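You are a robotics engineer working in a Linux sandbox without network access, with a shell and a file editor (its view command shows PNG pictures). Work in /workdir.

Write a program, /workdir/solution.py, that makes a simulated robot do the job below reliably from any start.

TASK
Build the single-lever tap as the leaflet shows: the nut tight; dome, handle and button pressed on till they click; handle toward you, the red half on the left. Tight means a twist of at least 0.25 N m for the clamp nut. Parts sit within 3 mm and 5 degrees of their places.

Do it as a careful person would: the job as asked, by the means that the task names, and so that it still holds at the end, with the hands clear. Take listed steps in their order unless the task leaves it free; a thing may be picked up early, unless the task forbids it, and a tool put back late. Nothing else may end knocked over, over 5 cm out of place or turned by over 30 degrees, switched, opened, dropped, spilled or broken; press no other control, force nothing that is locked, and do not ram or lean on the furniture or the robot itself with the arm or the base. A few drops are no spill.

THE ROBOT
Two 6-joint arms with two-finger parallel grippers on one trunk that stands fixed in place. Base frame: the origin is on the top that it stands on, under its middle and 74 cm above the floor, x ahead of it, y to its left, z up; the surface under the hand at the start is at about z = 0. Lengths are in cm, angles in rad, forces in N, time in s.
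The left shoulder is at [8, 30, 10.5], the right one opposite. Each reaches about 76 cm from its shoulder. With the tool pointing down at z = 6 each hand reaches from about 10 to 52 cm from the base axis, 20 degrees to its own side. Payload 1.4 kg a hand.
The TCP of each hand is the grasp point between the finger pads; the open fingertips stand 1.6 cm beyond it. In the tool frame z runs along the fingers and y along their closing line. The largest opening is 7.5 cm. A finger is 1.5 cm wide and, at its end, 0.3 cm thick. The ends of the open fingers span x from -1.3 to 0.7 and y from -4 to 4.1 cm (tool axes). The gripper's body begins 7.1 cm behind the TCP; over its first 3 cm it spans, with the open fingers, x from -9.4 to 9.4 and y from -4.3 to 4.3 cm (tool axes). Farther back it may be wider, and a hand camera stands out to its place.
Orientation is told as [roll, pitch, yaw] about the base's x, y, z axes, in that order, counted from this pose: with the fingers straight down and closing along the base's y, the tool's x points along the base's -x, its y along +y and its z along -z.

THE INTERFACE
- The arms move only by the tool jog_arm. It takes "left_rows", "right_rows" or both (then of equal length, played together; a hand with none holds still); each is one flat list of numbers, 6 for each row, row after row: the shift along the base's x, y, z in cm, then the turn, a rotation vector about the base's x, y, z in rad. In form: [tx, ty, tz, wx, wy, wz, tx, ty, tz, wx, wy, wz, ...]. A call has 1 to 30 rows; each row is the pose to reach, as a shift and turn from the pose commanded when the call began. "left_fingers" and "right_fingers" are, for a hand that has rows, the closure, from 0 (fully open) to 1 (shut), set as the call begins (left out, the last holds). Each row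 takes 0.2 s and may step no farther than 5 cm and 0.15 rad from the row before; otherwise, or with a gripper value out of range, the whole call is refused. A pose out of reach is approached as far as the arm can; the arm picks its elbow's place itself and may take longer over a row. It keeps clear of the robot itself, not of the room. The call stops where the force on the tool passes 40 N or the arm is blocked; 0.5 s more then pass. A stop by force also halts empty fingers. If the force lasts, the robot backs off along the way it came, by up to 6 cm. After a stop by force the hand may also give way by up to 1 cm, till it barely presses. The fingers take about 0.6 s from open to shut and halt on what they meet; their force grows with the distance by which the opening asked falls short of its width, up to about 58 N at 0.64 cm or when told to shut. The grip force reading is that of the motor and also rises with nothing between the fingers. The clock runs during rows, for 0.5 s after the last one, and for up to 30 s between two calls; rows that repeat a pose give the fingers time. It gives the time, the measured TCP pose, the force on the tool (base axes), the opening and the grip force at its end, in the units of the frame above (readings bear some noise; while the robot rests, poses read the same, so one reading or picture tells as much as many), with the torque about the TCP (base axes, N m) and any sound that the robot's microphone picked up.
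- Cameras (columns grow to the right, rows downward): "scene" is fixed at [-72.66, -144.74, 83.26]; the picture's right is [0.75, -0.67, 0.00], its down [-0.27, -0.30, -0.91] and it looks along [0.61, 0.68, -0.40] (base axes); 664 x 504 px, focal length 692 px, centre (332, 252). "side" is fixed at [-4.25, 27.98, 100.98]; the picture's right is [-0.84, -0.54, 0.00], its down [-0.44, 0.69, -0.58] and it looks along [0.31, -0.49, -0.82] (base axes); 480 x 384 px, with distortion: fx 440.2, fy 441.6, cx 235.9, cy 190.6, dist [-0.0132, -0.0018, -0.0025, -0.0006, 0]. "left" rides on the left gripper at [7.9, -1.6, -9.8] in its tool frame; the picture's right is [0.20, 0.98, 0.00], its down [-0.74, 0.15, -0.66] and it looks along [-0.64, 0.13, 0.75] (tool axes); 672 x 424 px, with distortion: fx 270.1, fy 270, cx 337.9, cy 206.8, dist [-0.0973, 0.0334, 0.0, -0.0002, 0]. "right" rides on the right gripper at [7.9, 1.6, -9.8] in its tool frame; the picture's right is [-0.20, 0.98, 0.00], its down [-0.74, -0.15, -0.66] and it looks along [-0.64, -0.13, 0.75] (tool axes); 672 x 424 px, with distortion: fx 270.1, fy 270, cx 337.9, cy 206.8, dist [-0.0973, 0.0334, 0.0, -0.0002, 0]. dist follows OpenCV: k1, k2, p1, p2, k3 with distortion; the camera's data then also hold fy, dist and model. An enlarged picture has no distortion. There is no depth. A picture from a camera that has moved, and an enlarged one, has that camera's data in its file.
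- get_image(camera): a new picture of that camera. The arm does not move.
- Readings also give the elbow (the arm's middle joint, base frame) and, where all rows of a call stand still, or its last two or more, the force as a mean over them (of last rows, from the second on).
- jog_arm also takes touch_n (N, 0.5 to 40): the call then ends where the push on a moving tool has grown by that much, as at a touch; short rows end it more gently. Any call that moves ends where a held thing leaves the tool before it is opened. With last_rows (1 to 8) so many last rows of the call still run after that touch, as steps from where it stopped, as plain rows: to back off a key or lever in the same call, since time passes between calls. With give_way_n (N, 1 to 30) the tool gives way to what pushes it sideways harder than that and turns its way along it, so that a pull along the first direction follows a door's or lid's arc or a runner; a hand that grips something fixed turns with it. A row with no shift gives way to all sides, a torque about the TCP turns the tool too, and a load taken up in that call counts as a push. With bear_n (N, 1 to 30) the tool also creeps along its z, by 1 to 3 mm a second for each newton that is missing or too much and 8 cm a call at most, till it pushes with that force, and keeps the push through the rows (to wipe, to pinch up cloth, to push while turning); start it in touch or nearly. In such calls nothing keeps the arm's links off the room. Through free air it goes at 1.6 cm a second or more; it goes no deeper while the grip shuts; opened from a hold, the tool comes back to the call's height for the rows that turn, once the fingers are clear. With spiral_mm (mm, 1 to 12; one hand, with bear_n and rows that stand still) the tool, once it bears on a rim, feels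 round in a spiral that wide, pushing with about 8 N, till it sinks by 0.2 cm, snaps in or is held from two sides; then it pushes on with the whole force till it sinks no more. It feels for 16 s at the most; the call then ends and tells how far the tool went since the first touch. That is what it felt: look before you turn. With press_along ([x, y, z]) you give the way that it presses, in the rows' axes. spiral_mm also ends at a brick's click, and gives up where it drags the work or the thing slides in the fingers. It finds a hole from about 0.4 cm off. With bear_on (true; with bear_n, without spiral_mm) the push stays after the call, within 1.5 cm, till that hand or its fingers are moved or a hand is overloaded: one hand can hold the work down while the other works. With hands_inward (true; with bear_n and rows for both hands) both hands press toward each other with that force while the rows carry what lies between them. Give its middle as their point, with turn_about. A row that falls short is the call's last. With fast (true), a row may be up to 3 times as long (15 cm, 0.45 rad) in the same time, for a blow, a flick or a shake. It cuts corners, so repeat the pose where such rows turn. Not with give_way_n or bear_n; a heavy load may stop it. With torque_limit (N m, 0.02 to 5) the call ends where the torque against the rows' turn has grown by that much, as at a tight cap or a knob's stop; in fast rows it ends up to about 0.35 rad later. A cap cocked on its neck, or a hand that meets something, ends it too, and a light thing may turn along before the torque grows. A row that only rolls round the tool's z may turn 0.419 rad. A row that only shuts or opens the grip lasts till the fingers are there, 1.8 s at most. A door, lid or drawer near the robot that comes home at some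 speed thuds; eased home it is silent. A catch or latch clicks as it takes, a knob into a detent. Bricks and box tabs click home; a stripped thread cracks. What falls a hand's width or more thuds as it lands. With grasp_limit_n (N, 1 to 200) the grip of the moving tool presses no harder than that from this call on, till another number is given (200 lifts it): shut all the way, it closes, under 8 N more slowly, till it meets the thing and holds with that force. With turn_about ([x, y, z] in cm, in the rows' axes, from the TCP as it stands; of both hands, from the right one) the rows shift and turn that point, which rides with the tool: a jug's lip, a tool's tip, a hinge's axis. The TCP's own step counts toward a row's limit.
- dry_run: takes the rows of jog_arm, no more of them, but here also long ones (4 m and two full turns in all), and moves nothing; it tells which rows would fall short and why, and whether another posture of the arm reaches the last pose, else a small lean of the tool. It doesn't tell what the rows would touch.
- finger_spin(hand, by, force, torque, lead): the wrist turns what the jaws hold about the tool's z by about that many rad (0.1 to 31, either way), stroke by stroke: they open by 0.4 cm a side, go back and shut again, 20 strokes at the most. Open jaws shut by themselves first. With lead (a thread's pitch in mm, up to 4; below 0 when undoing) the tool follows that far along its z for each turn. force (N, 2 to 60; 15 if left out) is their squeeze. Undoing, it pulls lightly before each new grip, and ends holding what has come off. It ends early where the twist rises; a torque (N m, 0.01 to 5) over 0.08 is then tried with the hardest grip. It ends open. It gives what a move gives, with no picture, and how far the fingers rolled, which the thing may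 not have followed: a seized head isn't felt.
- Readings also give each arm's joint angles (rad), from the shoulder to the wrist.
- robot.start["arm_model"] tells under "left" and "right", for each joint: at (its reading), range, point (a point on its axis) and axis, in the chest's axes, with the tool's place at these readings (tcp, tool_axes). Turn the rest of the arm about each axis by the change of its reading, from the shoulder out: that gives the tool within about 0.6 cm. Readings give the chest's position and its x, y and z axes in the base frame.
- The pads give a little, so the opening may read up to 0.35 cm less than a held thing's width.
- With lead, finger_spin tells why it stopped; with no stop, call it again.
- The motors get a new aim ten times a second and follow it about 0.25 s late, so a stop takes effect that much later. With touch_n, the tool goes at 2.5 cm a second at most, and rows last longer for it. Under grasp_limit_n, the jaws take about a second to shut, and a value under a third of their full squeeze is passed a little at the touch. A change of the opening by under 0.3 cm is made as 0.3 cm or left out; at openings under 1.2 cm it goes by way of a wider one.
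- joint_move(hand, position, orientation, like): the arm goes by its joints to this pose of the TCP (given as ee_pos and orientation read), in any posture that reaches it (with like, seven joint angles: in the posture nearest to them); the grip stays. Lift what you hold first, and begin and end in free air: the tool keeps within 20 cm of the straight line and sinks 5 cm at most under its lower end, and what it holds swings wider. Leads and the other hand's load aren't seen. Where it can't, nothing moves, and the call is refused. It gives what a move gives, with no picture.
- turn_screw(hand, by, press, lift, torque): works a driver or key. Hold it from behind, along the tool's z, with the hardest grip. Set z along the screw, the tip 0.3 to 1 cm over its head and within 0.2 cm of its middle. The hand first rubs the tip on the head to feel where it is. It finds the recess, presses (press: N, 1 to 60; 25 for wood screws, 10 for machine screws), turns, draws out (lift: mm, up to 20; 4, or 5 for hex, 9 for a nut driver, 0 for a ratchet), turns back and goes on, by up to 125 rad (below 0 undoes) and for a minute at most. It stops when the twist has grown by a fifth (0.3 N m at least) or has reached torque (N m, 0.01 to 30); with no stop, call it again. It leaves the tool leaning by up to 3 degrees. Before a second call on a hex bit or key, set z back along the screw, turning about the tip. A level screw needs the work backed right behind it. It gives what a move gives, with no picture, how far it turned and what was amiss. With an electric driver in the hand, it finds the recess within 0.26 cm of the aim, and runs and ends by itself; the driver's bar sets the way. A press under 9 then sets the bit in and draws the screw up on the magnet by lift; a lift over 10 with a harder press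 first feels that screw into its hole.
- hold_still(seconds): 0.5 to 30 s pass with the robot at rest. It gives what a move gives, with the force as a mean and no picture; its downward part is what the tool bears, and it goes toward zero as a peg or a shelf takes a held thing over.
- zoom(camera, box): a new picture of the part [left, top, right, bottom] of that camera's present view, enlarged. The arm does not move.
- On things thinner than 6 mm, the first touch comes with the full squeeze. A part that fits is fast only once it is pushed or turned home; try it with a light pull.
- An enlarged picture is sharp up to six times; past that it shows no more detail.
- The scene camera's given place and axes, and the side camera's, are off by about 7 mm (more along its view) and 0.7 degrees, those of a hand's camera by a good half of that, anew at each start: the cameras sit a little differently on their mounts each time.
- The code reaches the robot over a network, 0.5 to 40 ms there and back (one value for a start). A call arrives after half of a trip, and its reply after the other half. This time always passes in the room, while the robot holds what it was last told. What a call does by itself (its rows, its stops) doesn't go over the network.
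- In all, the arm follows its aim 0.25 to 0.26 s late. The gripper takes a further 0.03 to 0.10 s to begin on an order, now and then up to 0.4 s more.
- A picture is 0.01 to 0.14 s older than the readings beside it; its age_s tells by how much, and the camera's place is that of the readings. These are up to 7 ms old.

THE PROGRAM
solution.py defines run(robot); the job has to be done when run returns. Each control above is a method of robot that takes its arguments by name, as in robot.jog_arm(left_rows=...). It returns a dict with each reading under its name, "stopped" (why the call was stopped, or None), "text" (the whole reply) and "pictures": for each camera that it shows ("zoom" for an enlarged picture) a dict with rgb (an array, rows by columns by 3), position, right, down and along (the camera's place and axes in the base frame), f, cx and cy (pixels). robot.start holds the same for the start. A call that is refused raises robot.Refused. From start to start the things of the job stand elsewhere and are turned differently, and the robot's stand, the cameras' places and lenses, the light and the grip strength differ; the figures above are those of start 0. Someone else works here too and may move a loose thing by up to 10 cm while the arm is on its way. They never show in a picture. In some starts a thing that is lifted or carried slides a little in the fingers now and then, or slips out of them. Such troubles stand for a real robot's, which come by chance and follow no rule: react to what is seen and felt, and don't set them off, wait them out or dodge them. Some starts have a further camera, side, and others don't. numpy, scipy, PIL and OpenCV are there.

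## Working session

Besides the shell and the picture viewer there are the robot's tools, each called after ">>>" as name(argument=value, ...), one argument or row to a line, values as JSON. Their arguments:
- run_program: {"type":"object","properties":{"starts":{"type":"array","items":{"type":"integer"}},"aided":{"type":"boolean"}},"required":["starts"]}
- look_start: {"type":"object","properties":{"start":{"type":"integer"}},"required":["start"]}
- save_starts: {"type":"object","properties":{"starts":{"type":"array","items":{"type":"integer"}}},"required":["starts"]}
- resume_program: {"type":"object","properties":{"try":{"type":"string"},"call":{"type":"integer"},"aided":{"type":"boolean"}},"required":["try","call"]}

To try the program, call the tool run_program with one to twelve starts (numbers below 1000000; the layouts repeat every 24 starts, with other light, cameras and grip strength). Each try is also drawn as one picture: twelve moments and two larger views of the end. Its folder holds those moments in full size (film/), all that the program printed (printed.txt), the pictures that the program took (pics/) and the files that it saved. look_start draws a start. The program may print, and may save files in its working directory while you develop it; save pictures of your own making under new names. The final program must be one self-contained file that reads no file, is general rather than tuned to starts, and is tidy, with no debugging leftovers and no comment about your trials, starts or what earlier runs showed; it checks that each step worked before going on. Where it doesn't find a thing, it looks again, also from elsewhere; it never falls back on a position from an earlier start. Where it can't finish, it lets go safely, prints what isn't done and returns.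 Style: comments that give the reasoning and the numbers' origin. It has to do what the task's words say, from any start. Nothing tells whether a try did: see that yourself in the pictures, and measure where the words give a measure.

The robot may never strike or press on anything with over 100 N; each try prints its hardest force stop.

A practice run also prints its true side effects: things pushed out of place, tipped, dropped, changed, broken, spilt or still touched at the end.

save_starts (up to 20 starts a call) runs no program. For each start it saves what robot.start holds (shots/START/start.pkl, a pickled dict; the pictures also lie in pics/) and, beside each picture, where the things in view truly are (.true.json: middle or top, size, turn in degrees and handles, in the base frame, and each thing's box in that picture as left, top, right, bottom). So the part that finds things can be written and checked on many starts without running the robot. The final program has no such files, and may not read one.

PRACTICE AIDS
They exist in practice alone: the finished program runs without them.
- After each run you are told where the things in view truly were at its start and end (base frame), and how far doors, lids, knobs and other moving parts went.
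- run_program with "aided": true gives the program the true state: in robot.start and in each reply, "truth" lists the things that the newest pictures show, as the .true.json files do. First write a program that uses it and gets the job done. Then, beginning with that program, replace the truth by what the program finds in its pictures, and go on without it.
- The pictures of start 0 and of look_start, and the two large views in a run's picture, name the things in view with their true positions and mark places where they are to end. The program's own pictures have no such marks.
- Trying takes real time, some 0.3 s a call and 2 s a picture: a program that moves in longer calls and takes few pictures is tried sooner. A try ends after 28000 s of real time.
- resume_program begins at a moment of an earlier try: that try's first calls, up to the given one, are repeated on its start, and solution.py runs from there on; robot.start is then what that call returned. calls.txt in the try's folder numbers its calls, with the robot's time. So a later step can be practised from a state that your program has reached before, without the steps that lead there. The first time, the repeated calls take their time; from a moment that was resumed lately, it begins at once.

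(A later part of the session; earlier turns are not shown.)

```bash
cd /workdir; wc -l src/*.py exp/dev.py exp/full.py; cat src/g_cell.py src/h_plan.py
```

```text
   169 src/a_geom.py
   121 src/b_mesh.py
   105 src/c_parts.py
   237 src/d_vision.py
   125 src/e_space.py
   249 src/f_arm.py
   225 src/g_cell.py
   257 src/h_plan.py
   259 src/i_find.py
   259 src/j_survey.py
   234 src/k_handle.py
   157 src/l_fit.py
   143 src/m_steps.py
    39 src/z_run.py
    94 exp/dev.py
    79 exp/full.py
  2752 total
# ------------------------------------------------------------- the workplace
CLAMPED = spread(0.005, 0.0005)


class Thing:
    """Something on the table. T is its pose when last seen, `quality` how well that is borne out, and
    `blur` by how many cm it may be off; `rival` is set where another turn would look the same.
    `refuted` lists where a close look didn't find it, and `failures` the plans to take it that came to nothing."""
    # Right fits in enlarged pictures score about 0.7 to 0.95, wrong ones up to 0.6.
    SURE = 0.68

    def __init__(self, kind):
        self.kind, self.T, self.quality, self.blur = kind, None, 0.0, math.inf
        self.rival, self.refuted, self.failures = False, [], []

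    @property
    def sure(self):
        return self.quality >= self.SURE


class Cell:
    """The robot and what it knows of its surroundings."""

    def __init__(self, robot):
        self.robot, self.readings = robot, robot.start
        self.calibration = Calibration()
        self.arms = [Arm(self, name) for name in ("left", "right")]
        self.things = [Thing(kind) for kind in [*SOLIDS, "glide ring"] if kind != "tap"]
        self.leaflet = next(thing for thing in self.things if thing.kind == "leaflet")
        self.tap_found = False
        self.walls, self.clicks, self.chance = [], 0, np.random.default_rng(0)
        self.steps = [Step(*row) for row in STEPS]
        self.stack = {}  # the parts that are on the tap, with their poses in its axes

    def call(self, name, **arguments):
        try:
            reply = getattr(self.robot, name)(**arguments)
        except self.robot.Refused as refusal:
            raise Setback(f"{name} was refused: {refusal}") from None
        if "left_ee_pos" in reply:
            self.readings = reply
        heard = [line for line in reply["text"].splitlines() if line.startswith("heard")]
        self.clicks += any("snap" in line or "click" in line for line in heard)
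        return reply

    @property
    def tap(self):
        return self.calibration.tap_pose()

    def other(self, arm):
        return self.arms[arm is self.arms[0]]

    def step_for(self, kind):
        return next(step for step in self.steps if step.kind == kind)

    def pose_of(self, thing):
        return self.tap @ self.stack[thing] if thing in self.stack else thing.T

    def loose(self, but=None):
        taken = [but, *(arm.held for arm in self.arms), *self.stack]
        return [thing for thing in self.things if thing.T is not None and thing not in taken]

    def standing(self, but=None):
        """(kind, pose) of all that stands on the table."""
        fitted = [(thing.kind, self.tap @ T) for thing, T in self.stack.items() if thing is not but]
        return [("tap", self.tap)] * self.tap_found + fitted + [(thing.kind, thing.T) for thing in self.loose(but)]

    def space(self, arm=None, but=None, other_at=None):
        """What an arm must keep clear of, the other arm included: where it is, or at the angles `other_at`."""
        solids = [s for kind, T in self.standing(but) for s in solids_at(kind, T)] + self.walls
        # Each arm stands on a plate.
        solids += [cuboid((-4.5, -10.5, 0), (4.5, 10.5, 2.2), flat_pose(*a.kin.base)) for a in self.arms]
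        rods = list(MAST)
        if arm:
            other = self.other(arm)
            q = other.read_angles() if other_at is None else other_at
            rods += arm_rods(other.kin, q)
            solids.append(cuboid((-10.5, -7.5, -10), (2.5, 7.5, 2.6), other.true_pose(q)))
        return Space(solids + [capsule(a, b, r + 1.5) for a, b, r in rods])

    def tap_shapes(self, but=None):
        """The tap as far as it is built: one shape for all that is round its axis or fixed, and the
        (shape, pose) of tube, stem and lever, which may swivel and so tell nothing of its place."""
        parts = [(pieces_of(thing.kind, 48), T) for thing, T in self.stack.items() if thing is not but]
        return (Shape(*pieces_of("tap", 48), *(moved(pieces[0], T) for pieces, T in parts)),
                [(Shape(*pieces[1:]), self.tap @ T) for pieces, T in parts if pieces[1:]])

    # ---- measuring with a hand's camera
    def doubt(self, arm, T, freedom, on_tap=False):
        """Covariance of where a thing at T may seem to be: the arm's errors and its own freedom."""
        J = self.calibration.sensitivity(arm, T, on_tap)
        return J @ self.calibration.P @ J.T + freedom

    def learn(self, arm, view, fit, freedom, on_tap=False):
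        """Corrects the calibration by the fit of a standing thing; gives its pose in the new frame."""
        in_camera, tap = inv(view.T) @ fit.T, self.tap
        J = self.calibration.sensitivity(arm, fit.prior, on_tap)
        self.calibration.update(J, J @ self.calibration.P @ J.T + freedom, gap(fit.T, fit.prior), fit.covariance)
        # Loose things were placed by pictures that held the tap too, so they keep their places beside it.
        for thing in self.loose():
            thing.T = self.tap @ inv(tap) @ thing.T
        view.T = arm.true_pose() @ arm.mount
        return view.T @ in_camera

    def measure_tap(self, arm, view, but=None):
        shape, others = self.tap_shapes(but)
        others += [(shape_of(arm.held.kind), arm.true_pose() @ arm.in_hand)] if arm.held else []
        others += [(shape_of(but.kind), self.tap @ self.stack[but])] if but else []
        fit = search(view, shape, [self.tap], self.doubt(arm, self.tap, CLAMPED, True), others)
        if fit.score > 0.5 and fit.count >= 40 and fit.surprise < 40:
            self.learn(arm, view, fit, CLAMPED, True)

    def measure_held(self, arm, view):
        """Fits the held part. Between the pads it can shift, turn about their closing line, and roll
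        about its axis or its tube. If it doesn't fit well where it was, it is looked for five times as far."""
        tool, kind = arm.true_pose(), arm.held.kind
        T = tool @ arm.in_hand
        to_world = np.kron(np.eye(2), tool[:3, :3])
        to_world[:3, 3:] = np.cross(tool[:3, :3].T, T[:3, 3] - apply(tool, (0, 0, 1))).T
        by_tube = kind == "spout" and arm.held_width < 3
        roll = to_world[:, 3:] @ arm.in_hand[:3, :3] @ (TUBE_AXES[:, 0] if by_tube else UP)

        def fit_within(scale, pivots, rolls):
            in_tool = np.diag(np.array([0.15 * scale, 0.03, 0.15 * scale, 0.01, 0.035 * scale, 0.015]) ** 2)
            covariance = (to_world @ in_tool @ to_world.T + spread(0.02, 0.003)
                          + np.outer(roll, roll) * (0.03 + max(rolls)) ** 2)
            poses = [nudged(T, to_world[:, 4] * a + roll * b) for a in pivots for b in rolls]
            return search(view, shape_of(kind), poses, covariance, keep=2 + scale // 2)
        fit = fit_within(1, [0], [0])
        if fit.score < 0.75:
            # Only a tube or a lever shows a roll well enough to be followed far.
            rolls = np.arange(-2, 3) * 0.08 if len(SOLIDS[kind]) > 1 and kind != "cartridge" else [0]
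            fit = max(fit, fit_within(5, np.arange(-4, 5) * 0.09, rolls), key=lambda f: f.score + 0.05 * (f is fit))
        if fit.score > 0.5 and fit.count >= 40:
            arm.in_hand = inv(tool) @ fit.T


# ------------------------------------------------------------ ways for an arm
def room(arm, q, balls, space):
    """The least gap between the arm at joint angles (..., 6) and anything else."""
    T, points = arm.kin.chain(q)
    hand = carried(T, balls)
    every = np.concatenate([hand, link_balls(points)], -2)
    # The table's height is known better than the place of any thing, hence the 0.25 cm.
    table = (every[..., 2] - every[..., 3]).min(-1) + 0.25
    return np.minimum(np.minimum(space.clearance(every), table), own_clearance(arm.kin, points, hand))


def arm_balls(arm):
    balls = hand_balls(arm.opening)
    return balls if arm.held is None else np.concatenate([balls, part_balls(arm.held.kind, arm.in_hand)])


def tucked(arm, heading):
    """Joint angles with the hand drawn in high over the arm's foot; the heading counts toward the other arm."""
    q = arm.kin.inverse(tool_pose((arm.kin.base[0] + 17, arm.kin.base[1], 21.5), 0, 0.35))[0]
    return np.r_[heading, q[1:]]


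def path_through(arm, corners, pace):
    """Joint angles along a broken line, `pace` cm apart as measured at the tool and the wrist."""
    fine = np.concatenate([np.linspace(a, b, 12, endpoint=False) for a, b in zip(corners, corners[1:])]
                          + [[corners[-1]]])
    T, points = arm.kin.chain(fine)
    steps = np.maximum.reduce([np.linalg.norm(np.diff(T[:, :3, 3], axis=0), axis=1),
                               np.linalg.norm(np.diff(points[:, 3], axis=0), axis=1),
                               25 * np.abs(np.diff(fine, axis=0)).max(1)])
    way = np.r_[0, np.cumsum(steps + 1e-9)]
    at = way[-1] * eased(math.ceil(way[-1] / pace) + 3)
    return np.stack([np.interp(at, way, fine[:, j]) for j in range(6)], 1), way[-1]


def find_way(arm, goal):
    """Corners of a way in joint space to the angles `goal`: straight, or over raised and drawn-in postures."""
    start, space, balls = arm.read_angles(), arm.cell.space(arm), arm_balls(arm)
    ends = room(arm, np.array([start, goal]), balls, space)

    def via(q, rise, draw):
        q = q - rise * np.eye(6)[1]
        return np.clip(q + draw * (np.r_[tucked(arm, q[0])[:5], q[5]] - q), *(arm.kin.limits + (0.06, -0.06)).T)

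    def cost(corners):
        path, length = path_through(arm, corners, 2.0)
        gaps = room(arm, path, balls, space)
        if gaps.min() < min(0.6, ends.min() - 0.05):
            return math.inf
        # The soft arm trails and cuts corners by up to 2 cm, so narrower places count against a way.
        return length + 6 * (np.maximum(3.0 - gaps, 0) ** 2).sum()

    ways = [[start, goal]] + [[start, via(start, rise, draw), via(goal, rise, draw), goal]
                              for rise in (0.1, 0.22, 0.4, 0.65) for draw in (0, 0.5, 1)]
    ways += [[start, via(start, rise, 0), via(start, rise, 1), via(goal, rise, 1), via(goal, rise, 0), goal]
             for rise in (0.15, 0.4)]
    costs = [cost(way) for way in ways]
    chance = arm.cell.chance
    while min(costs) == math.inf and len(ways) < 400:
        middle = [via(q + chance.normal(0, 0.25, 6), *chance.uniform(0, (0.7, 1))) for q in (start, goal)]
        ways.append([start, *middle, goal])
        costs.append(cost(ways[-1]))
    if min(costs) == math.inf:
        raise Setback("no free way for the arm")
    return ways[int(np.argmin(costs))]


def travel(arm, goal, opening=None):
    """Moves through free air to a true tool pose, or to joint angles."""
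    goal = arm.angles(goal) if np.ndim(goal) == 2 else goal
    for _ in range(3):
        corners = [arm.aim, *find_way(arm, goal)[1:]]
        # 3.2 cm a row is 16 cm a second.
        if arm.run(path_through(arm, corners, 3.2)[0], opening) or np.abs(arm.read_angles() - goal).max() < 0.1:
            return
    raise Setback("the arm doesn't get to its place")


def parked(arm):
    """Joint angles with an arm drawn in and turned away from the middle, as far as there is room."""
    candidates = np.array([tucked(arm, a) for a in (-1.1, -0.8, -0.5, -0.2, -1.4, 0, 0.3, 0.6)])
    return candidates[np.minimum(room(arm, candidates, hand_balls(FULL_OPENING), arm.cell.space()), 4).argmax()]


def park(arm):
    goal = parked(arm)
    if np.abs(goal - arm.read_angles()).max() > 0.1:
        travel(arm, goal)
# ------------------------------------------------------------ choosing grasps
class Part:
    """How a kind of part is held and how it goes on.

    width: across the grip. lows: heights over its underside for the fingertips' lowest corner.
    top: upper end of the gripped wall. entry: height of its underside over the table where the
    close fit begins. keyed: whether its turn matters. click: the push (N) at which it snaps home.
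    """

    def __init__(self, width, lows, top, entry, keyed=False, click=0):
        self.width, self.lows, self.top, self.entry, self.keyed, self.click = width, lows, top, entry, keyed, click


PARTS = {
    "base ring": Part(5.8, (0.15,), 1.04, BODY_TOP),
    "glide ring": Part(5.5, (-0.3, 0.02), 0.36, BODY_TOP),
    "spout": Part(5.5, (2.0,), 4.7, BODY_TOP, keyed=True),
    "cartridge": Part(3.48, (2.62,), 3.4, BODY_TOP, keyed=True),
    "nut": Part(4.8, (0.7,), 2.55, 11.4),
    "dome": Part(5.5, (1.0,), 2.9, 11.9, click=25),
    "handle": Part(4.5, (0.35,), 1.7, 14.0, keyed=True, click=20),
    "button": Part(2.0, (0.15,), 0.9, 15.2, keyed=True, click=8),
}


class Step:
    """A part's kind, the height of its underside when it is home, and the height to which it is led.

    A part that is screwed or clicks is `secured` once that has been felt or heard.
    """

    def __init__(self, kind, seat, halt):
        self.kind, self.seat, self.halt, self.part = kind, seat, halt, PARTS[kind]
        self.thing, self.secured, self.setbacks = None, kind != "nut" and not self.part.click, 0

    def home(self, yaw=0.0):
        """The part's pose on the tap. The spout hangs in its play by the weight of its tube."""
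        droop = pose(rot([0, 0.031, 0]), (-0.07, 0, 0)) if self.kind == "spout" else np.eye(4)
        return flat_pose(0, 0, self.seat, yaw) @ droop


# The leaflet's order. The rings slide the last bit by themselves, where the palm would meet the
# body's top or the fingertips the part below. The nut stops at its thread, the last three at their catches.
STEPS = [("base ring", 1.8, 3.0), ("glide ring", 2.9, 3.25), ("spout", 3.35, 3.3), ("glide ring", 8.14, 8.5),
         ("cartridge", 8.0, 8.0), ("nut", 9.2, 9.65), ("dome", 8.62, 8.8), ("handle", 12.7, 12.85),
         ("button", 14.7, 14.8)]
# With this lean the wrist's centre is right over the fingertips: a push then hardly bends the wrist.
BEST_LEAN = 0.24
LEANS = (-0.3, -0.15, 0.0, 0.12, BEST_LEAN, 0.36, 0.48, 0.6, 0.72, 0.82)
HOVER = 5.0
# The fingers come this much wider than the part; the second figure is for where things stand close.
SPARES = (1.8, 0.9)
# With a ring any lower than this, the palm comes near the body's top.
LOWEST = 3.4
# What it costs to put a part down and take it anew, on the scale of pose_cost.
REGRASP = 2.0


def pad_grasp(point, R, depth):
    """The tool pose that puts the pads, `depth` behind the fingertips, on a point."""
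    return pose(R, np.array(point) - R @ [0.05, 0, TIP - depth])


class Grasps:
    """The ways to hold a kind of part: tool poses in its axes, widths and costs.

    Those of one `style` differ only by a turn about the part's axis. Those of style -1 serve only
    to move the part about: to fetch it out of a corner, to stand it up or to swivel it.
    """

    def __init__(self, kind):
        part, rows, around = PARTS[kind], [], np.arange(24) * math.pi / 12
        for style, (low, lean) in enumerate(itertools.product(part.lows, LEANS)):
            depth = min(0.7, (part.top - low) / 2)
            # A fingertip is 1.06 cm wide, so its lower corner hangs by half of that times the lean.
            height = low + depth * math.cos(lean) + 0.53 * abs(math.sin(lean))
            if height < part.top + 0.25:
                cost = (2.5 + 0.4 * part.click) * (lean - BEST_LEAN) ** 2 + 1.5 * (low != part.lows[0])
                rows += [(pad_grasp((0, 0, height), tool_pose(UP, a, lean)[:3, :3], depth), part.width, style, cost)
                         for a in around]
        if len(SOLIDS[kind]) > 1:
            free = Space(SOLIDS[kind][1:]).clearance(carried(np.array([r[0] for r in rows]), hand_balls(part.width)))
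            rows = [row for row, clear in zip(rows, free) if clear > 0.3]
        if kind == "spout":
            # Across the tube: from above, aslant, and from a side for when it lies.
            # The farther from the centre of weight, the worse.
            ways = [(0, lean) for lean in (0, 0.3, 0.6, 0.9, 1.2)] + [
                (side * about, lean) for side in (1, -1) for about in (0.6, 0.8, 1.0, 1.3, 1.57, 1.85, 2.15)
                for lean in (-0.3, 0, 0.3, 0.6, 0.85)]
            for x, heading, (about, lean) in itertools.product((6.0, 7.5, 9.0, 11.0, 13.0), (0, math.pi), ways):
                R = TUBE_AXES @ rot([about, 0, 0]) @ tool_pose(UP, heading, lean)[:3, :3]
                point = (x, 0, 2.36 + 0.497 * (x - 4))
                rows.append((pad_grasp(point, R, 0.6 - 0.3 * abs(lean) * (about != 0)), 2.1, -1, 0.4 * (x - 5)))
        if kind == "handle":
            for x, heading, lean in itertools.product((4.2, 6.5), (0, math.pi), (-0.2, 0.1, 0.35, 0.6, 0.8)):
                rows.append((pad_grasp(apply(LEVER, (x, 0, 0)), tool_pose(UP, heading, lean)[:3, :3], 0.5),
                             1.6, -1, 0.4 * (x - 3)))
        own = Space(SOLIDS[kind])
        rows = [row for row in rows
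                if row[2] >= 0 or own.clearance(carried(row[0], hand_balls(row[1] + SPARES[1]))) > 0.25]
        self.G, self.width, self.style, self.cost = (np.array(column) for column in zip(*rows))


grasps_of = functools.lru_cache(None)(Grasps)


def raised(T, heights):
    """Poses (..., 4, 4) at each of the heights over them, as a new first axis."""
    out = np.repeat(T[None], len(heights), 0)
    out[..., 2, 3] += np.reshape(heights, (-1,) + (1,) * (T.ndim - 2))
    return out


def pose_cost(arm, T, heights, balls, space):
    """How hard it is for the tool to stand at the poses (..., 4, 4) and over them; inf if it can't."""
    q, margin = arm.kin.inverse(raised(T, heights))
    # Offsets and the wind-up for a push need about 0.06 rad of each joint's range.
    cost = np.where(margin > 0.06, 0.1 / np.maximum(margin, 0.06) + 0.12 * q[..., 5] ** 2, np.inf).max(0)
    ok = np.isfinite(cost)
    if ok.any():
        # The balls hold about 0.2 cm of spare; to use that up is the last resort.
        gaps = room(arm, q[:, ok], balls, space).min(0)
        cost[ok] += np.where(gaps > -0.2, 0.25 / np.maximum(gaps, 0.18) + 25 * np.maximum(0.18 - gaps, 0), np.inf)
    return cost


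def taking_costs(arm, kind, T, space, spare, heights=(0, 1.5, HOVER), thin=1):
    """For part poses (..., 4, 4) and each grasp the cost of going there, the fingers wider by `spare`."""
    grasps = grasps_of(kind)
    cost = np.empty(T.shape[:-2] + grasps.cost.shape)
    for width in set(grasps.width):
        these = grasps.width == width
        cost[..., these] = pose_cost(arm, T[..., None, :, :] @ grasps.G[these], heights,
                                     hand_balls(min(width + spare, FULL_OPENING))[::thin], space)
    return cost


def stack_top(cell, but=None):
    return max([BODY_TOP] + [T[2, 3] + shape_of(thing.kind).vertices[:, 2].max()
                             for thing, T in cell.stack.items() if thing.kind != "spout" and thing is not but])


def planning_space(cell, arm, but=None):
    return cell.space(arm, but, parked(cell.other(arm)))


class Plan:
    """The cheapest transfer of a thing, given for each arm and grasp the costs of the rest of the way.

    A final plan ends on the tap, and its target is in the tap's axes.
    """

    def __init__(self, cell, thing, taking, onward, targets, final):
        total, grasps = taking + onward, grasps_of(thing.kind)
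        spare, a, number = np.unravel_index(total.argmin(), total.shape)
        self.thing, self.arm, self.cost, self.final = thing, cell.arms[a], total.min(), final
        if self.cost == math.inf:
            # The nearer hand may yet find a way by a closer look.
            self.arm = min(cell.arms, key=lambda arm: norm(arm.kin.base - cell.pose_of(thing)[:2, 3]))
        self.grasp, self.width, self.target = grasps.G[number], grasps.width[number], targets[a, number]
        self.opening = min(self.width + SPARES[spare], FULL_OPENING)


def reaching_costs(cell, thing, whim):
    """The cost of taking a thing, for each of the SPARES, arms and grasps.

    An arm that has failed at it is shunned, most of all with a like grasp. After any other setback
    a random share, up to `whim`, leads to another way than before.
    """
    spaces = [planning_space(cell, arm) for arm in cell.arms]
    cost = np.array([[taking_costs(arm, thing.kind, cell.pose_of(thing), space, spare) + 0.8 * k
                      for arm, space in zip(cell.arms, spaces)] for k, spare in enumerate(SPARES)])
    for plan in thing.failures:
        unlike = np.linalg.norm((grasps_of(thing.kind).G - plan.grasp)[:, :3] * (1, 1, 1, 0.1), axis=(1, 2))
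        cost[:, cell.arms.index(plan.arm)] += 1 + 2 * np.exp(-(unlike / 0.5) ** 2)
    return cost + whim * cell.chance.random(cost.shape[1:])


def turning_room(thing):
    """The nut needs room to be turned; 0.8 rad each way gives strokes of a quarter turn at least."""
    return (0, -0.8, 0.8) if thing.kind == "nut" else (0,)


def fitting_costs(cell, arm, thing, step):
    """For each grasp the cost of fitting the part with it, and the part's pose on the tap then."""
    grasps, home = grasps_of(thing.kind), pose(p=(0, 0, step.seat))
    G, style = grasps.G, grasps.style
    heights = (max(LOWEST - step.seat, 0), stack_top(cell, thing) + 1.5 - step.seat)
    balls, space = hand_balls(step.part.width + 0.8), planning_space(cell, arm, thing)
    cost = np.max([pose_cost(arm, cell.tap @ flat_pose(0, 0, step.seat, turn) @ G, heights, balls, space)
                   for turn in turning_room(thing)], 0)
    cost = np.where(style >= 0, cost + grasps.cost, np.inf)
    best = np.arange(len(G))
    if not step.part.keyed:
        best = np.array([np.flatnonzero(style == s)[cost[style == s].argmin()] for s in style])
    return cost[best], home @ G[best] @ np.linalg.inv(G)


def placements(cell, thing, rests):
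    """Poses in which a part could be put down: at free spots between the things, which are surely on the table."""
    bases = np.array([arm.kin.base for arm in cell.arms])
    hull = cv2.convexHull(np.float32([*bases, *(T[:2, 3] for _, T in cell.standing())]))
    spots = np.array([(x, y, 0.5) for x in range(0, 70, 2) for y in range(-70, 71, 2)
                      if cv2.pointPolygonTest(hull, (x, y), True) > -2])
    space, shape = cell.space(but=thing), shape_of(thing.kind, 24)
    reach = np.linalg.norm(spots[:, None, :2] - bases, axis=2)
    # Wide gaps are best, and about 38 cm from an arm's foot, or from both; close to a foot is worst.
    worth = np.minimum(space.distance(spots) - shape.radius, 6) - 0.3 * np.abs(reach - 38).min(1)
    worth -= 0.08 * np.maximum(reach.max(1) - 45, 0) + np.maximum(24 - reach.min(1), 0)
    poses = []
    for _ in range(8):
        spot = spots[worth.argmax()]
        worth[np.linalg.norm(spots - spot, axis=1) < 7] = -np.inf
        for turn, rest in itertools.product(np.arange(12) * math.pi / 6, rests):
            T = flat_pose(*spot[:2], 0, turn) @ shifted(rest, -apply(rest, shape.middle) * (1, 1, 0))
            if space.clearance(part_balls(thing.kind, T)) > 1.5:
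                poses.append(T)
    return np.array(poses).reshape(-1, 4, 4)


def onward_costs(cell, thing, direct):
    """For each arm and grasp the least cost of getting the part home over the table, and where it is put first."""
    poses, grasps = placements(cell, thing, SET_DOWN[thing.kind]), grasps_of(thing.kind)
    if not len(poses):
        return np.full_like(direct, np.inf), np.zeros(direct.shape + (4, 4))
    # At a free spot every third ball of the hand tells enough; the part itself is in no grasp's way.
    there = np.array([taking_costs(arm, thing.kind, poses, planning_space(cell, arm, thing), SPARES[1], (0, HOVER), 3)
                      for arm in cell.arms])
    holding = direct
    for _ in range(3):
        lying = (there + holding[:, None]).min((0, 2))
        via = there + lying[:, None] + REGRASP + np.where(grasps.style < 0, grasps.cost, grasps.cost / 3)
        holding = np.minimum(direct, via.min(1))
    return via.min(1), poses[via.argmin(1)]


def plan_fitting(cell, thing, step):
    """The way of a loose part onto the tap: straight, or first to where it can be taken better."""
    taking = reaching_costs(cell, thing, 0.5 * step.setbacks)
    direct, targets = (np.array(column) for column in zip(*(fitting_costs(cell, arm, thing, step) for arm in cell.arms)))
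    plans = [Plan(cell, thing, taking, direct, targets, True)]
    if plans[0].cost > taking.min() + direct.min() + REGRASP + 1:
        plans.append(Plan(cell, thing, taking, *onward_costs(cell, thing, direct), False))
    return min(plans, key=lambda plan: plan.cost)


def plan_on_tap(cell, step, target, swivel):
    """A grasp for a part that is on the tap, to swivel it or else to push it on to the target."""
    thing, grasps = step.thing, grasps_of(step.kind)
    lowest = shifted(target, max(LOWEST - target[2, 3], 0) * UP)
    way = np.array([cell.tap @ flat_pose(0, 0, 0, turn) @ blend(cell.stack[thing], lowest, share)
                    for share in (0.5, 1) for turn in turning_room(thing)])
    onward = np.array([taking_costs(arm, step.kind, way, planning_space(cell, arm, thing), SPARES[1]).max(0)
                       for arm in cell.arms])
    onward += np.where(grasps.style < 0, 0 if swivel else np.inf, grasps.cost)
    return Plan(cell, thing, reaching_costs(cell, thing, 0.5 * step.setbacks), onward,
                np.broadcast_to(target, onward.shape + (4, 4)), True)
```

```bash
cd /workdir; cat src/k_handle.py src/l_fit.py
```

```text
# ---------------------------------------------------------- taking and leaving
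# A part on the tap has about 1 mm of play round the axis; its height and its turn are in question.
ON_TAP = spread((0.06, 0.06, 0.4), 0.025, 0.15)
# The fingers let go this much wider than the part.
LETTING_GO = 1.4


def middle_of(cell, thing):
    return apply(cell.pose_of(thing), shape_of(thing.kind).middle)


def go_to_view(cell, arm, thing, near, whim, used=()):
    """Moves to a posture close to the angles `near` from which the camera sees a thing well, if there is one,
    and from another side than from the places `used`.

    A loose thing is seen steeply and with all that lies round it, with the fingers 10 cm over the
    table. A part on the tap is seen closer and more from the side, which shows its height.
    """
    closest, slant = (20, 0.9) if thing in cell.stack else (26, 0.55)
    point = middle_of(cell, thing)
    bearing = math.atan2(*(point[:2] - arm.kin.base)[::-1])
    poses = []
    for turn, lean in itertools.product(np.arange(-6, 7) * 0.3, (-0.15, 0.1, 0.35, 0.6)):
        T = tool_pose(point, bearing + turn, lean)
        poses += [shifted(T, point - apply(T @ arm.mount, (closest + farther) * unit((0, row, 1))))
                  for row in (-0.45, -0.2) for farther in (0, 4, 9, 15)]
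    q, margin = arm.kin.inverse(np.array(poses))
    cameras = np.array(poses) @ arm.mount
    rays = cameras[:, :3, 3] - point
    sight_lines = point + unit(rays)[:, None] * np.array([4, 6, 8, 11, 14, 18])[:, None]
    # All of the thing should be in the picture's upper half, which is free of the fingers.
    C = carried(np.linalg.inv(cameras), part_balls(thing.kind, cell.pose_of(thing)))
    cut_off = ((np.abs(C[..., 1] / C[..., 2] + 0.3) > 0.38) | (np.abs(C[..., 0] / C[..., 2]) > 1.1)).mean(1)
    cost = (0.6 * np.linalg.norm(q - near, axis=1) + 0.1 * np.linalg.norm(rays, axis=1) + 6 * cut_off
            + 1.5 * np.abs(np.arccos(unit(rays)[:, 2]) - slant) + whim * cell.chance.random(len(q))
            + 2 * ramp(cell.space(but=thing).distance(sight_lines).min(1), 1.5, -0.5))
    for eye in used:
        cost += 6 * ramp(unit(rays[:, :2]) @ unit((eye - point)[:2]), math.cos(0.9), 1)
    gaps = room(arm, q, hand_balls(FULL_OPENING), cell.space(arm))
    cost = np.where((margin > 0.05) & (gaps > 2), cost + 0.5 * np.maximum(4 - gaps, 0), np.inf)
    if cost.min() < np.inf:
        travel(arm, q[cost.argmin()], FULL_OPENING)
    return cost.min() < np.inf


def inspect(cell, arm, thing, guesses=()):
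    """Measures how a part sits on the tap, also trying `guesses` in the tap's axes; tells whether it shows."""
    shape = shape_of(thing.kind)
    view = arm.look(middle_of(cell, thing), max(shape.radius + 1.5, 6 if guesses else 4.5))
    cell.measure_tap(arm, view, but=thing)
    tap, others = cell.tap_shapes(but=thing)
    poses = [cell.tap @ T for T in (cell.stack[thing], *guesses)]
    fit = search(view, shape, poses, cell.doubt(arm, poses[0], ON_TAP, True), [(tap, cell.tap), *others], keep=4)
    if fit.score < 0.5 or fit.count < 40:
        return False
    T = cell.learn(arm, view, fit, ON_TAP, True)
    cell.stack[thing] = inv(cell.tap) @ T
    return True


def grounded(cell, spout):
    """The spout's pose with its hub on what lies under it: the peg's board or the table."""
    under = apply(spout.T, (0, 0, 2.4)) * (1, 1, 0) + 0.6 * UP
    ground = 1.2 * (cell.space(but=spout).distance(under) < 0)
    lowest = apply(spout.T, Shape(pieces_of("spout", 24)[0]).vertices)[:, 2].min()
    return shifted(spout.T, (ground - lowest) * UP)


def locate(cell, arm, thing, whole):
    """Finds a part's exact pose from where the hand is; gives by how many cm it was off, a turn
    counted as the way of a fingertip 4 cm out.

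    Only a picture that holds the `whole` spout tells its tilt where it lies on something.
    """
    kind, middle = thing.kind, pose(p=shape_of(thing.kind).middle)
    before = cell.pose_of(thing) @ middle
    if thing in cell.stack:
        if not inspect(cell, arm, thing):
            raise Setback(f"the {kind} doesn't show on the tap")
    else:
        T, shift = levelled(kind, thing.T), max(thing.blur / 2, 0.8)
        freedom = spread((shift, shift, 0.03), 0.004, 0.15)
        if kind == "spout" and cell.space(but=thing).clearance(part_balls(kind, T)) < 0.5:
            T, freedom = grounded(cell, thing), spread((shift, shift, 0.15), 0.08 if whole else 0.02, 0.1)
        fit = examine(cell, arm, kind, T, [(shape_of(k, 24), A) for k, A in cell.standing(thing)], freedom)
        # Chrome that mirrors the table shows under half of its edges; a fit to nothing scores up to 0.3.
        if fit.score < (0.4 if fit.surprise < 12 else 0.55) or fit.count < 60:
            thing.quality = 0.0
            thing.refuted.append(thing.T[:3, 3])
            raise Setback(f"the {kind} isn't where it was")
        # A fit that is far from its guess tells of a moved part, not of the arm's errors.
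        thing.T = cell.learn(arm, fit.view, fit, freedom) if fit.surprise < 30 else fit.T
        thing.quality, thing.blur, thing.rival = max(thing.quality, fit.score), blur(cell, arm, thing.T), fit.rival
    off = gap(cell.pose_of(thing) @ middle, before)
    return max(norm(off[:3]), 4 * norm(off[3:]))


def look_over(cell, arm, thing, near, whim):
    """Looks at a part and its neighbours from a safe height; tells whether it lay where it was thought to."""
    park(cell.other(arm))
    used = []
    while len(used) < 3 and go_to_view(cell, arm, thing, near, whim, used):
        before = middle_of(cell, thing)
        used.append(scan(cell, arm).eye)
        if norm(middle_of(cell, thing) - before) > 4:
            return False
        locate(cell, arm, thing, whole=True)
        if not thing.rival:
            break
    return True


def grip(cell, plan):
    """Takes a last look from over the part and shuts the fingers on it; False if it has moved."""
    arm, thing = plan.arm, plan.thing
    park(cell.other(arm))
    travel(arm, shifted(cell.pose_of(thing) @ plan.grasp, HOVER * UP), plan.opening)
    for _ in range(3):
        arm.steady(shifted(cell.pose_of(thing) @ plan.grasp, HOVER * UP))
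        arm.take_up_load()
        off = locate(cell, arm, thing, whole=False)
        if off > 1.5:
            return False
        if off < 0.4:
            break
    T = cell.pose_of(thing) @ plan.grasp
    arm.settle(shifted(T, 3 * UP), 0.15)
    for attempt in range(3):
        off = arm.steady(T)
        # Friction holds a stretched arm up by 0.4 cm at the most, and a fingertip may brush the table.
        if off[2] > (0.5 if attempt else 0.9):
            arm.line(shifted(T, HOVER * UP))
            raise Setback(f"the fingers met something on their way to the {thing.kind}")
        if norm(off[:3]) < 0.15:
            break
        arm.take_up_load()
    arm.set_opening(0)
    # The pads give by up to 0.35 cm.
    if not plan.width - 0.5 < arm.opening < plan.width + 0.15:
        arm.set_opening(plan.opening)
        arm.line(shifted(T, HOVER * UP))
        raise Setback(f"the fingers didn't shut on the {thing.kind}")
    arm.held, arm.held_width, thing.quality, thing.rival = thing, arm.opening, 1.0, False
    arm.in_hand = inv(arm.true_pose()) @ cell.pose_of(thing)
    # The fingers draw the part to their middle.
    arm.in_hand[1, 3] -= apply(arm.in_hand, plan.grasp[:3, 3])[1]
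    cell.stack.pop(thing, None)
    return True


def take(cell, planner, whim):
    """Grips a part as `planner` tells, planning anew after each look; gives the plan that it followed."""
    looked = set()
    for _ in range(9):
        plan = planner()
        arm, thing = plan.arm, plan.thing
        # A plan counts as failed till it has got through.
        thing.failures.append(plan)
        if (arm, thing) not in looked:
            near = arm.angles(cell.pose_of(thing) @ plan.grasp) if plan.cost < math.inf else arm.read_angles()
            if look_over(cell, arm, thing, near, whim):
                looked.add((arm, thing))
        elif plan.cost == math.inf:
            raise Setback(f"no hand can get at the {thing.kind}")
        elif grip(cell, plan):
            thing.failures.clear()
            return plan
        else:
            looked.clear()
        thing.failures.pop()
    raise Setback(f"the {thing.kind} doesn't stay in its place")


def look_in_hand(cell, arm):
    shape = shape_of(arm.held.kind)
    cell.measure_held(arm, arm.look(apply(arm.true_pose() @ arm.in_hand, shape.middle), shape.radius + 1.5))


def lift(cell, arm):
    spout = arm.held.kind == "spout"
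    arm.set_load(SPOUT_WEIGHT * spout)
    # The spout has to come off its peg.
    arm.steady(shifted(arm.true_pose(), (HOVER + 1.5 * spout) * UP))
    arm.take_up_load()
    look_in_hand(cell, arm)


def let_go(cell, arm, on_tap=None):
    """Opens the hand and draws it up. The part is left on the table, or at the pose `on_tap`."""
    arm.set_load(0.0)
    thing, tool = arm.held, arm.true_pose()
    arm.set_opening(arm.held_width + LETTING_GO + 0.15)
    arm.held, rise = None, HOVER
    if on_tap is None:
        thing.T, thing.blur = at_rest(thing.kind, tool @ arm.in_hand), 2.0
    else:
        cell.stack[thing] = on_tap
        if norm(tool[:2, 3] - cell.tap[:2, 3]) < 4:
            rise = max(stack_top(cell) + 1.5 + TIP - tool[2, 3], 3)
    if abs(tool[2, 1]) > 0.2:
        # One finger is partly under the part, so the hand first draws back along the fingers.
        tool = tool @ pose(p=(0, 0, -2))
        arm.line(tool)
    arm.line(shifted(tool, rise * UP))


def choose_place(cell, arm, wish):
    """A pose for the held part on a free spot of the table: the one wished for, if the hand can get there."""
    thing, vertices = arm.held, shape_of(arm.held.kind, 24).vertices
    hanging = [tool @ arm.in_hand for tool in (arm.true_pose(), tool_pose(UP, 0, 0.4))]
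    # A part that has turned in the fingers may fit none of its rests; then it is set down as it hangs.
    for rests in (SET_DOWN[thing.kind], [shifted(T, -apply(T, vertices)[:, 2].min() * UP) for T in hanging]):
        # Fingertips that reach below the part keep it a little over the table.
        drops = np.array([0, 0.4, 0.8])
        poses = raised(np.concatenate([np.reshape(wish, (-1, 4, 4)), placements(cell, thing, rests)]), drops)
        cost = pose_cost(arm, poses @ inv(arm.in_hand), (0, HOVER), hand_balls(arm.held_width + 1),
                         planning_space(cell, arm, thing))
        cost += 5 * drops[:, None] + 0.5 * cell.chance.random(cost.shape)
        cost[:, :len(wish)] -= 6
        if np.isfinite(cost).any():
            return poses[np.unravel_index(cost.argmin(), cost.shape)]
    raise Setback(f"no place to put the {thing.kind} down")


def put_down(cell, arm, *wish):
    T = choose_place(cell, arm, wish)
    travel(arm, shifted(T @ inv(arm.in_hand), HOVER * UP))
    look_in_hand(cell, arm)
    arm.settle(shifted(T @ inv(arm.in_hand), 2.5 * UP), 0.2)
    # The table is where the hand stays behind its command.
    for height in np.arange(0.8, -1.8, -0.5):
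        if arm.steady(shifted(T @ inv(arm.in_hand), height * UP))[2] > 0.3:
            break
    let_go(cell, arm)
# ------------------------------------------------------------ work on the tap
class Fitting:
    """Leads a held part along the tap's axis. Heights are those of its underside over the table."""

    def __init__(self, cell, step, plan):
        self.cell, self.step, self.arm, self.target = cell, step, plan.arm, plan.target
        self.clicks = cell.clicks

    def goal(self, z, turn=0.0):
        return self.cell.tap @ flat_pose(0, 0, z - self.target[2, 3], turn) @ self.target

    def tool_at(self, z, turn=0.0):
        return self.goal(z, turn) @ inv(self.arm.in_hand)

    @property
    def place(self):
        return self.arm.true_pose() @ self.arm.in_hand

    @property
    def height(self):
        return self.place[2, 3]

    def cost_at(self, tool, opening):
        return pose_cost(self.arm, tool, (0,), hand_balls(opening), self.cell.space(self.arm))

    def see(self, below=0.5, radius=4.5):
        """One picture shows both the part and the tap, so the arm's errors drop out between them."""
        view = self.arm.look(self.cell.tap[:3, 3] + (self.height - below) * UP, radius)
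        self.cell.measure_held(self.arm, view)
        self.cell.measure_tap(self.arm, view)

    def play(self, heights, forces=0.0, turns=0.0, tremor=0.8):
        """Plays rows of heights, downward forces and turns; gives the height at which the part ends."""
        commands = [self.arm.angles(self.tool_at(z, turn), force)
                    for z, force, turn in np.broadcast(heights, forces, turns)]
        self.arm.tremble(commands + commands[-1:] * 2, tremor, 4)
        return self.height

    def align(self, z, tolerance):
        """Brings the part onto the axis at a height. The fits have 0.8 to 1 mm of play."""
        for _ in range(5):
            off = gap(self.place, self.goal(z))
            if norm(off[:2]) < tolerance and abs(off[2]) < 0.2 and norm(off[3:5]) < 0.012 and abs(off[5]) < 0.02:
                return
            self.arm.steady(self.tool_at(z))
            self.arm.take_up_load()
            self.see()

    def approach(self):
        """Carries the part over the tap, as high as the arm can, till the camera has shown where it is."""
        top, entry = stack_top(self.cell), self.step.part.entry
        for above in (4, 3, 2.2, 1.5):
            if self.arm.kin.inverse(self.tool_at(top + above))[1] > 0.06:
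                break
        travel(self.arm, self.tool_at(top + above))
        # The board's edges in the wider picture tell how the tap is turned.
        self.see(below=top / 2, radius=10)
        self.arm.steady(self.tool_at(top + 1.5))
        self.arm.take_up_load()
        self.see()
        way = np.array([self.tool_at(z) for z in (max(self.step.seat, LOWEST), entry)])
        if not np.isfinite(self.cost_at(way, self.arm.held_width + 0.8)).all():
            raise Setback(f"the {self.step.kind} has slid too far in the fingers")
        if top > entry + 0.1:
            self.align(top + 0.5, 0.15)

    def slide_on(self, edge):
        """Feels the part over an edge with 4 N and leads it down; where it hangs, it is aligned anew."""
        halt = self.step.halt
        for _ in range(5):
            self.align(edge + 0.4, 0.07)
            z = self.play(np.r_[np.linspace(self.height, edge - 0.1, 5), [edge - 0.1] * 6],
                          np.r_[[0] * 5, 1, 2, 3, 4, 4, 4])
            while halt + 0.1 < z < edge - 0.35:
                # A stretch of 1.5 cm can't press harder than about 10 N.
                edge, z = z, self.play(np.linspace(z, max(z - 1.5, halt), 5))
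            if z < halt + 0.25:
                return
            self.see()
            edge = self.height
        raise Setback(f"the {self.step.kind} doesn't slide on")

    def press(self):
        """Pushes harder till the click is heard. Without one, a pull of 5 N tells whether the part holds."""
        step = self.step
        # The arm stops by itself at 40 N.
        for force in np.linspace(0.6 * step.part.click, min(1.3 * step.part.click + 10, 36), 5):
            self.play([step.halt] * 3, force, tremor=0.5)
            if self.cell.clicks > self.clicks:
                break
        pressed = self.play(step.seat, np.linspace(force, 0, 4), tremor=0.5)
        step.secured = self.cell.clicks > self.clicks
        if not step.secured:
            step.secured = self.play(step.seat, [-2, -5, -5, -5], tremor=0.5) < pressed + 0.45
            self.play(step.seat, [0, 3, 3, 0], tremor=0.5)

    def stroke(self, z, turn, end, twists):
        """Turns the nut clockwise till `end` or till it is tight; gives where it ended, and whether tight.

        The joints' friction shows in the twist, so only what it has beyond its usual value counts.
        Tight is then 0.45 N m, well over the 0.25 asked for, or a lasting 0.3 where the pads slip.
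        """
        beyond = [0.0] * 3
        while turn > end:
            # Near the end the twist grows by 2.3 N m a radian.
            start, turn = turn, max(turn - (0.24 if beyond[-1] < 0.18 else 0.07), end)
            self.play(z, 4.0, [(start + turn) / 2, turn], tremor=0)
            twists.append(self.arm.reading("wrist_torque")[2])
            beyond.append(twists[-1] - np.clip(np.median(twists), 0, 0.3))
            if min(beyond[-2:]) > 0.45 or np.median(beyond[-4:]) > 0.3:
                return turn, True
            if norm(gap(self.place, self.goal(z))[:2]) > 0.6:
                # Slipping pads walk off the nut sideways, so they need a new grip.
                return turn, sorted(beyond[-6:])[-2] > 0.3
        return turn, False

    def tighten(self):
        """Screws the nut down stroke by stroke. It is tight when two grips in a row find it so."""
        step, arm = self.step, self.arm
        z, wide = (step.seat + step.halt) / 2, step.part.width + LETTING_GO
        turns = np.arange(-11, 12) * 0.2
        barred = turns[self.cost_at(np.array([self.tool_at(z, turn) for turn in turns]), wide) > 2]
        end, start = barred[barred < -0.5].max(initial=-2.2) + 0.2, barred[barred > 0.5].min(initial=2.2) - 0.2
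        turn, twists, was_tight, turned = 0.0, [], False, 0.0
        # The thread takes three turns, and its start may be up to one turn away.
        while turned < 6 * 2 * math.pi:
            before = turn
            turn, tight = self.stroke(z, turn, end, twists)
            self.play(z, 0.0, [turn], tremor=0)
            if tight and was_tight:
                step.secured = True
                return
            was_tight, turned = tight, turned + before - turn
            arm.set_opening(wide)
            back = min(start, max(end + 1.2, 0.4)) if tight else start
            self.play(z, 0.0, np.linspace(turn, back, int(abs(back - turn) / 0.12) + 3), tremor=0.6)
            turn = back
            arm.set_opening(0)
            if abs(arm.opening - arm.held_width) > 0.4:
                raise Setback("the fingers didn't shut on the nut")
        raise Setback("the nut doesn't get tight")

    def finish(self):
        """Brings home a part that has slid on, and lets go of it."""
        step = self.step
        if step.kind == "nut":
            self.tighten()
        elif step.part.click:
            self.press()
        elif step.halt <= step.seat:
            self.play(step.halt, [2, 4, 6, 6, 6, 3, 0])
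        let_go(self.cell, self.arm, step.home(yaw_of(self.target)))

    def swivel(self):
        turn = wrap(yaw_of(inv(self.goal(self.height)) @ self.place))
        self.play(self.height, 0.0, np.r_[np.linspace(turn, 0, int(abs(turn) / 0.05) + 2), [0] * 4])
        let_go(self.cell, self.arm, self.target)
```

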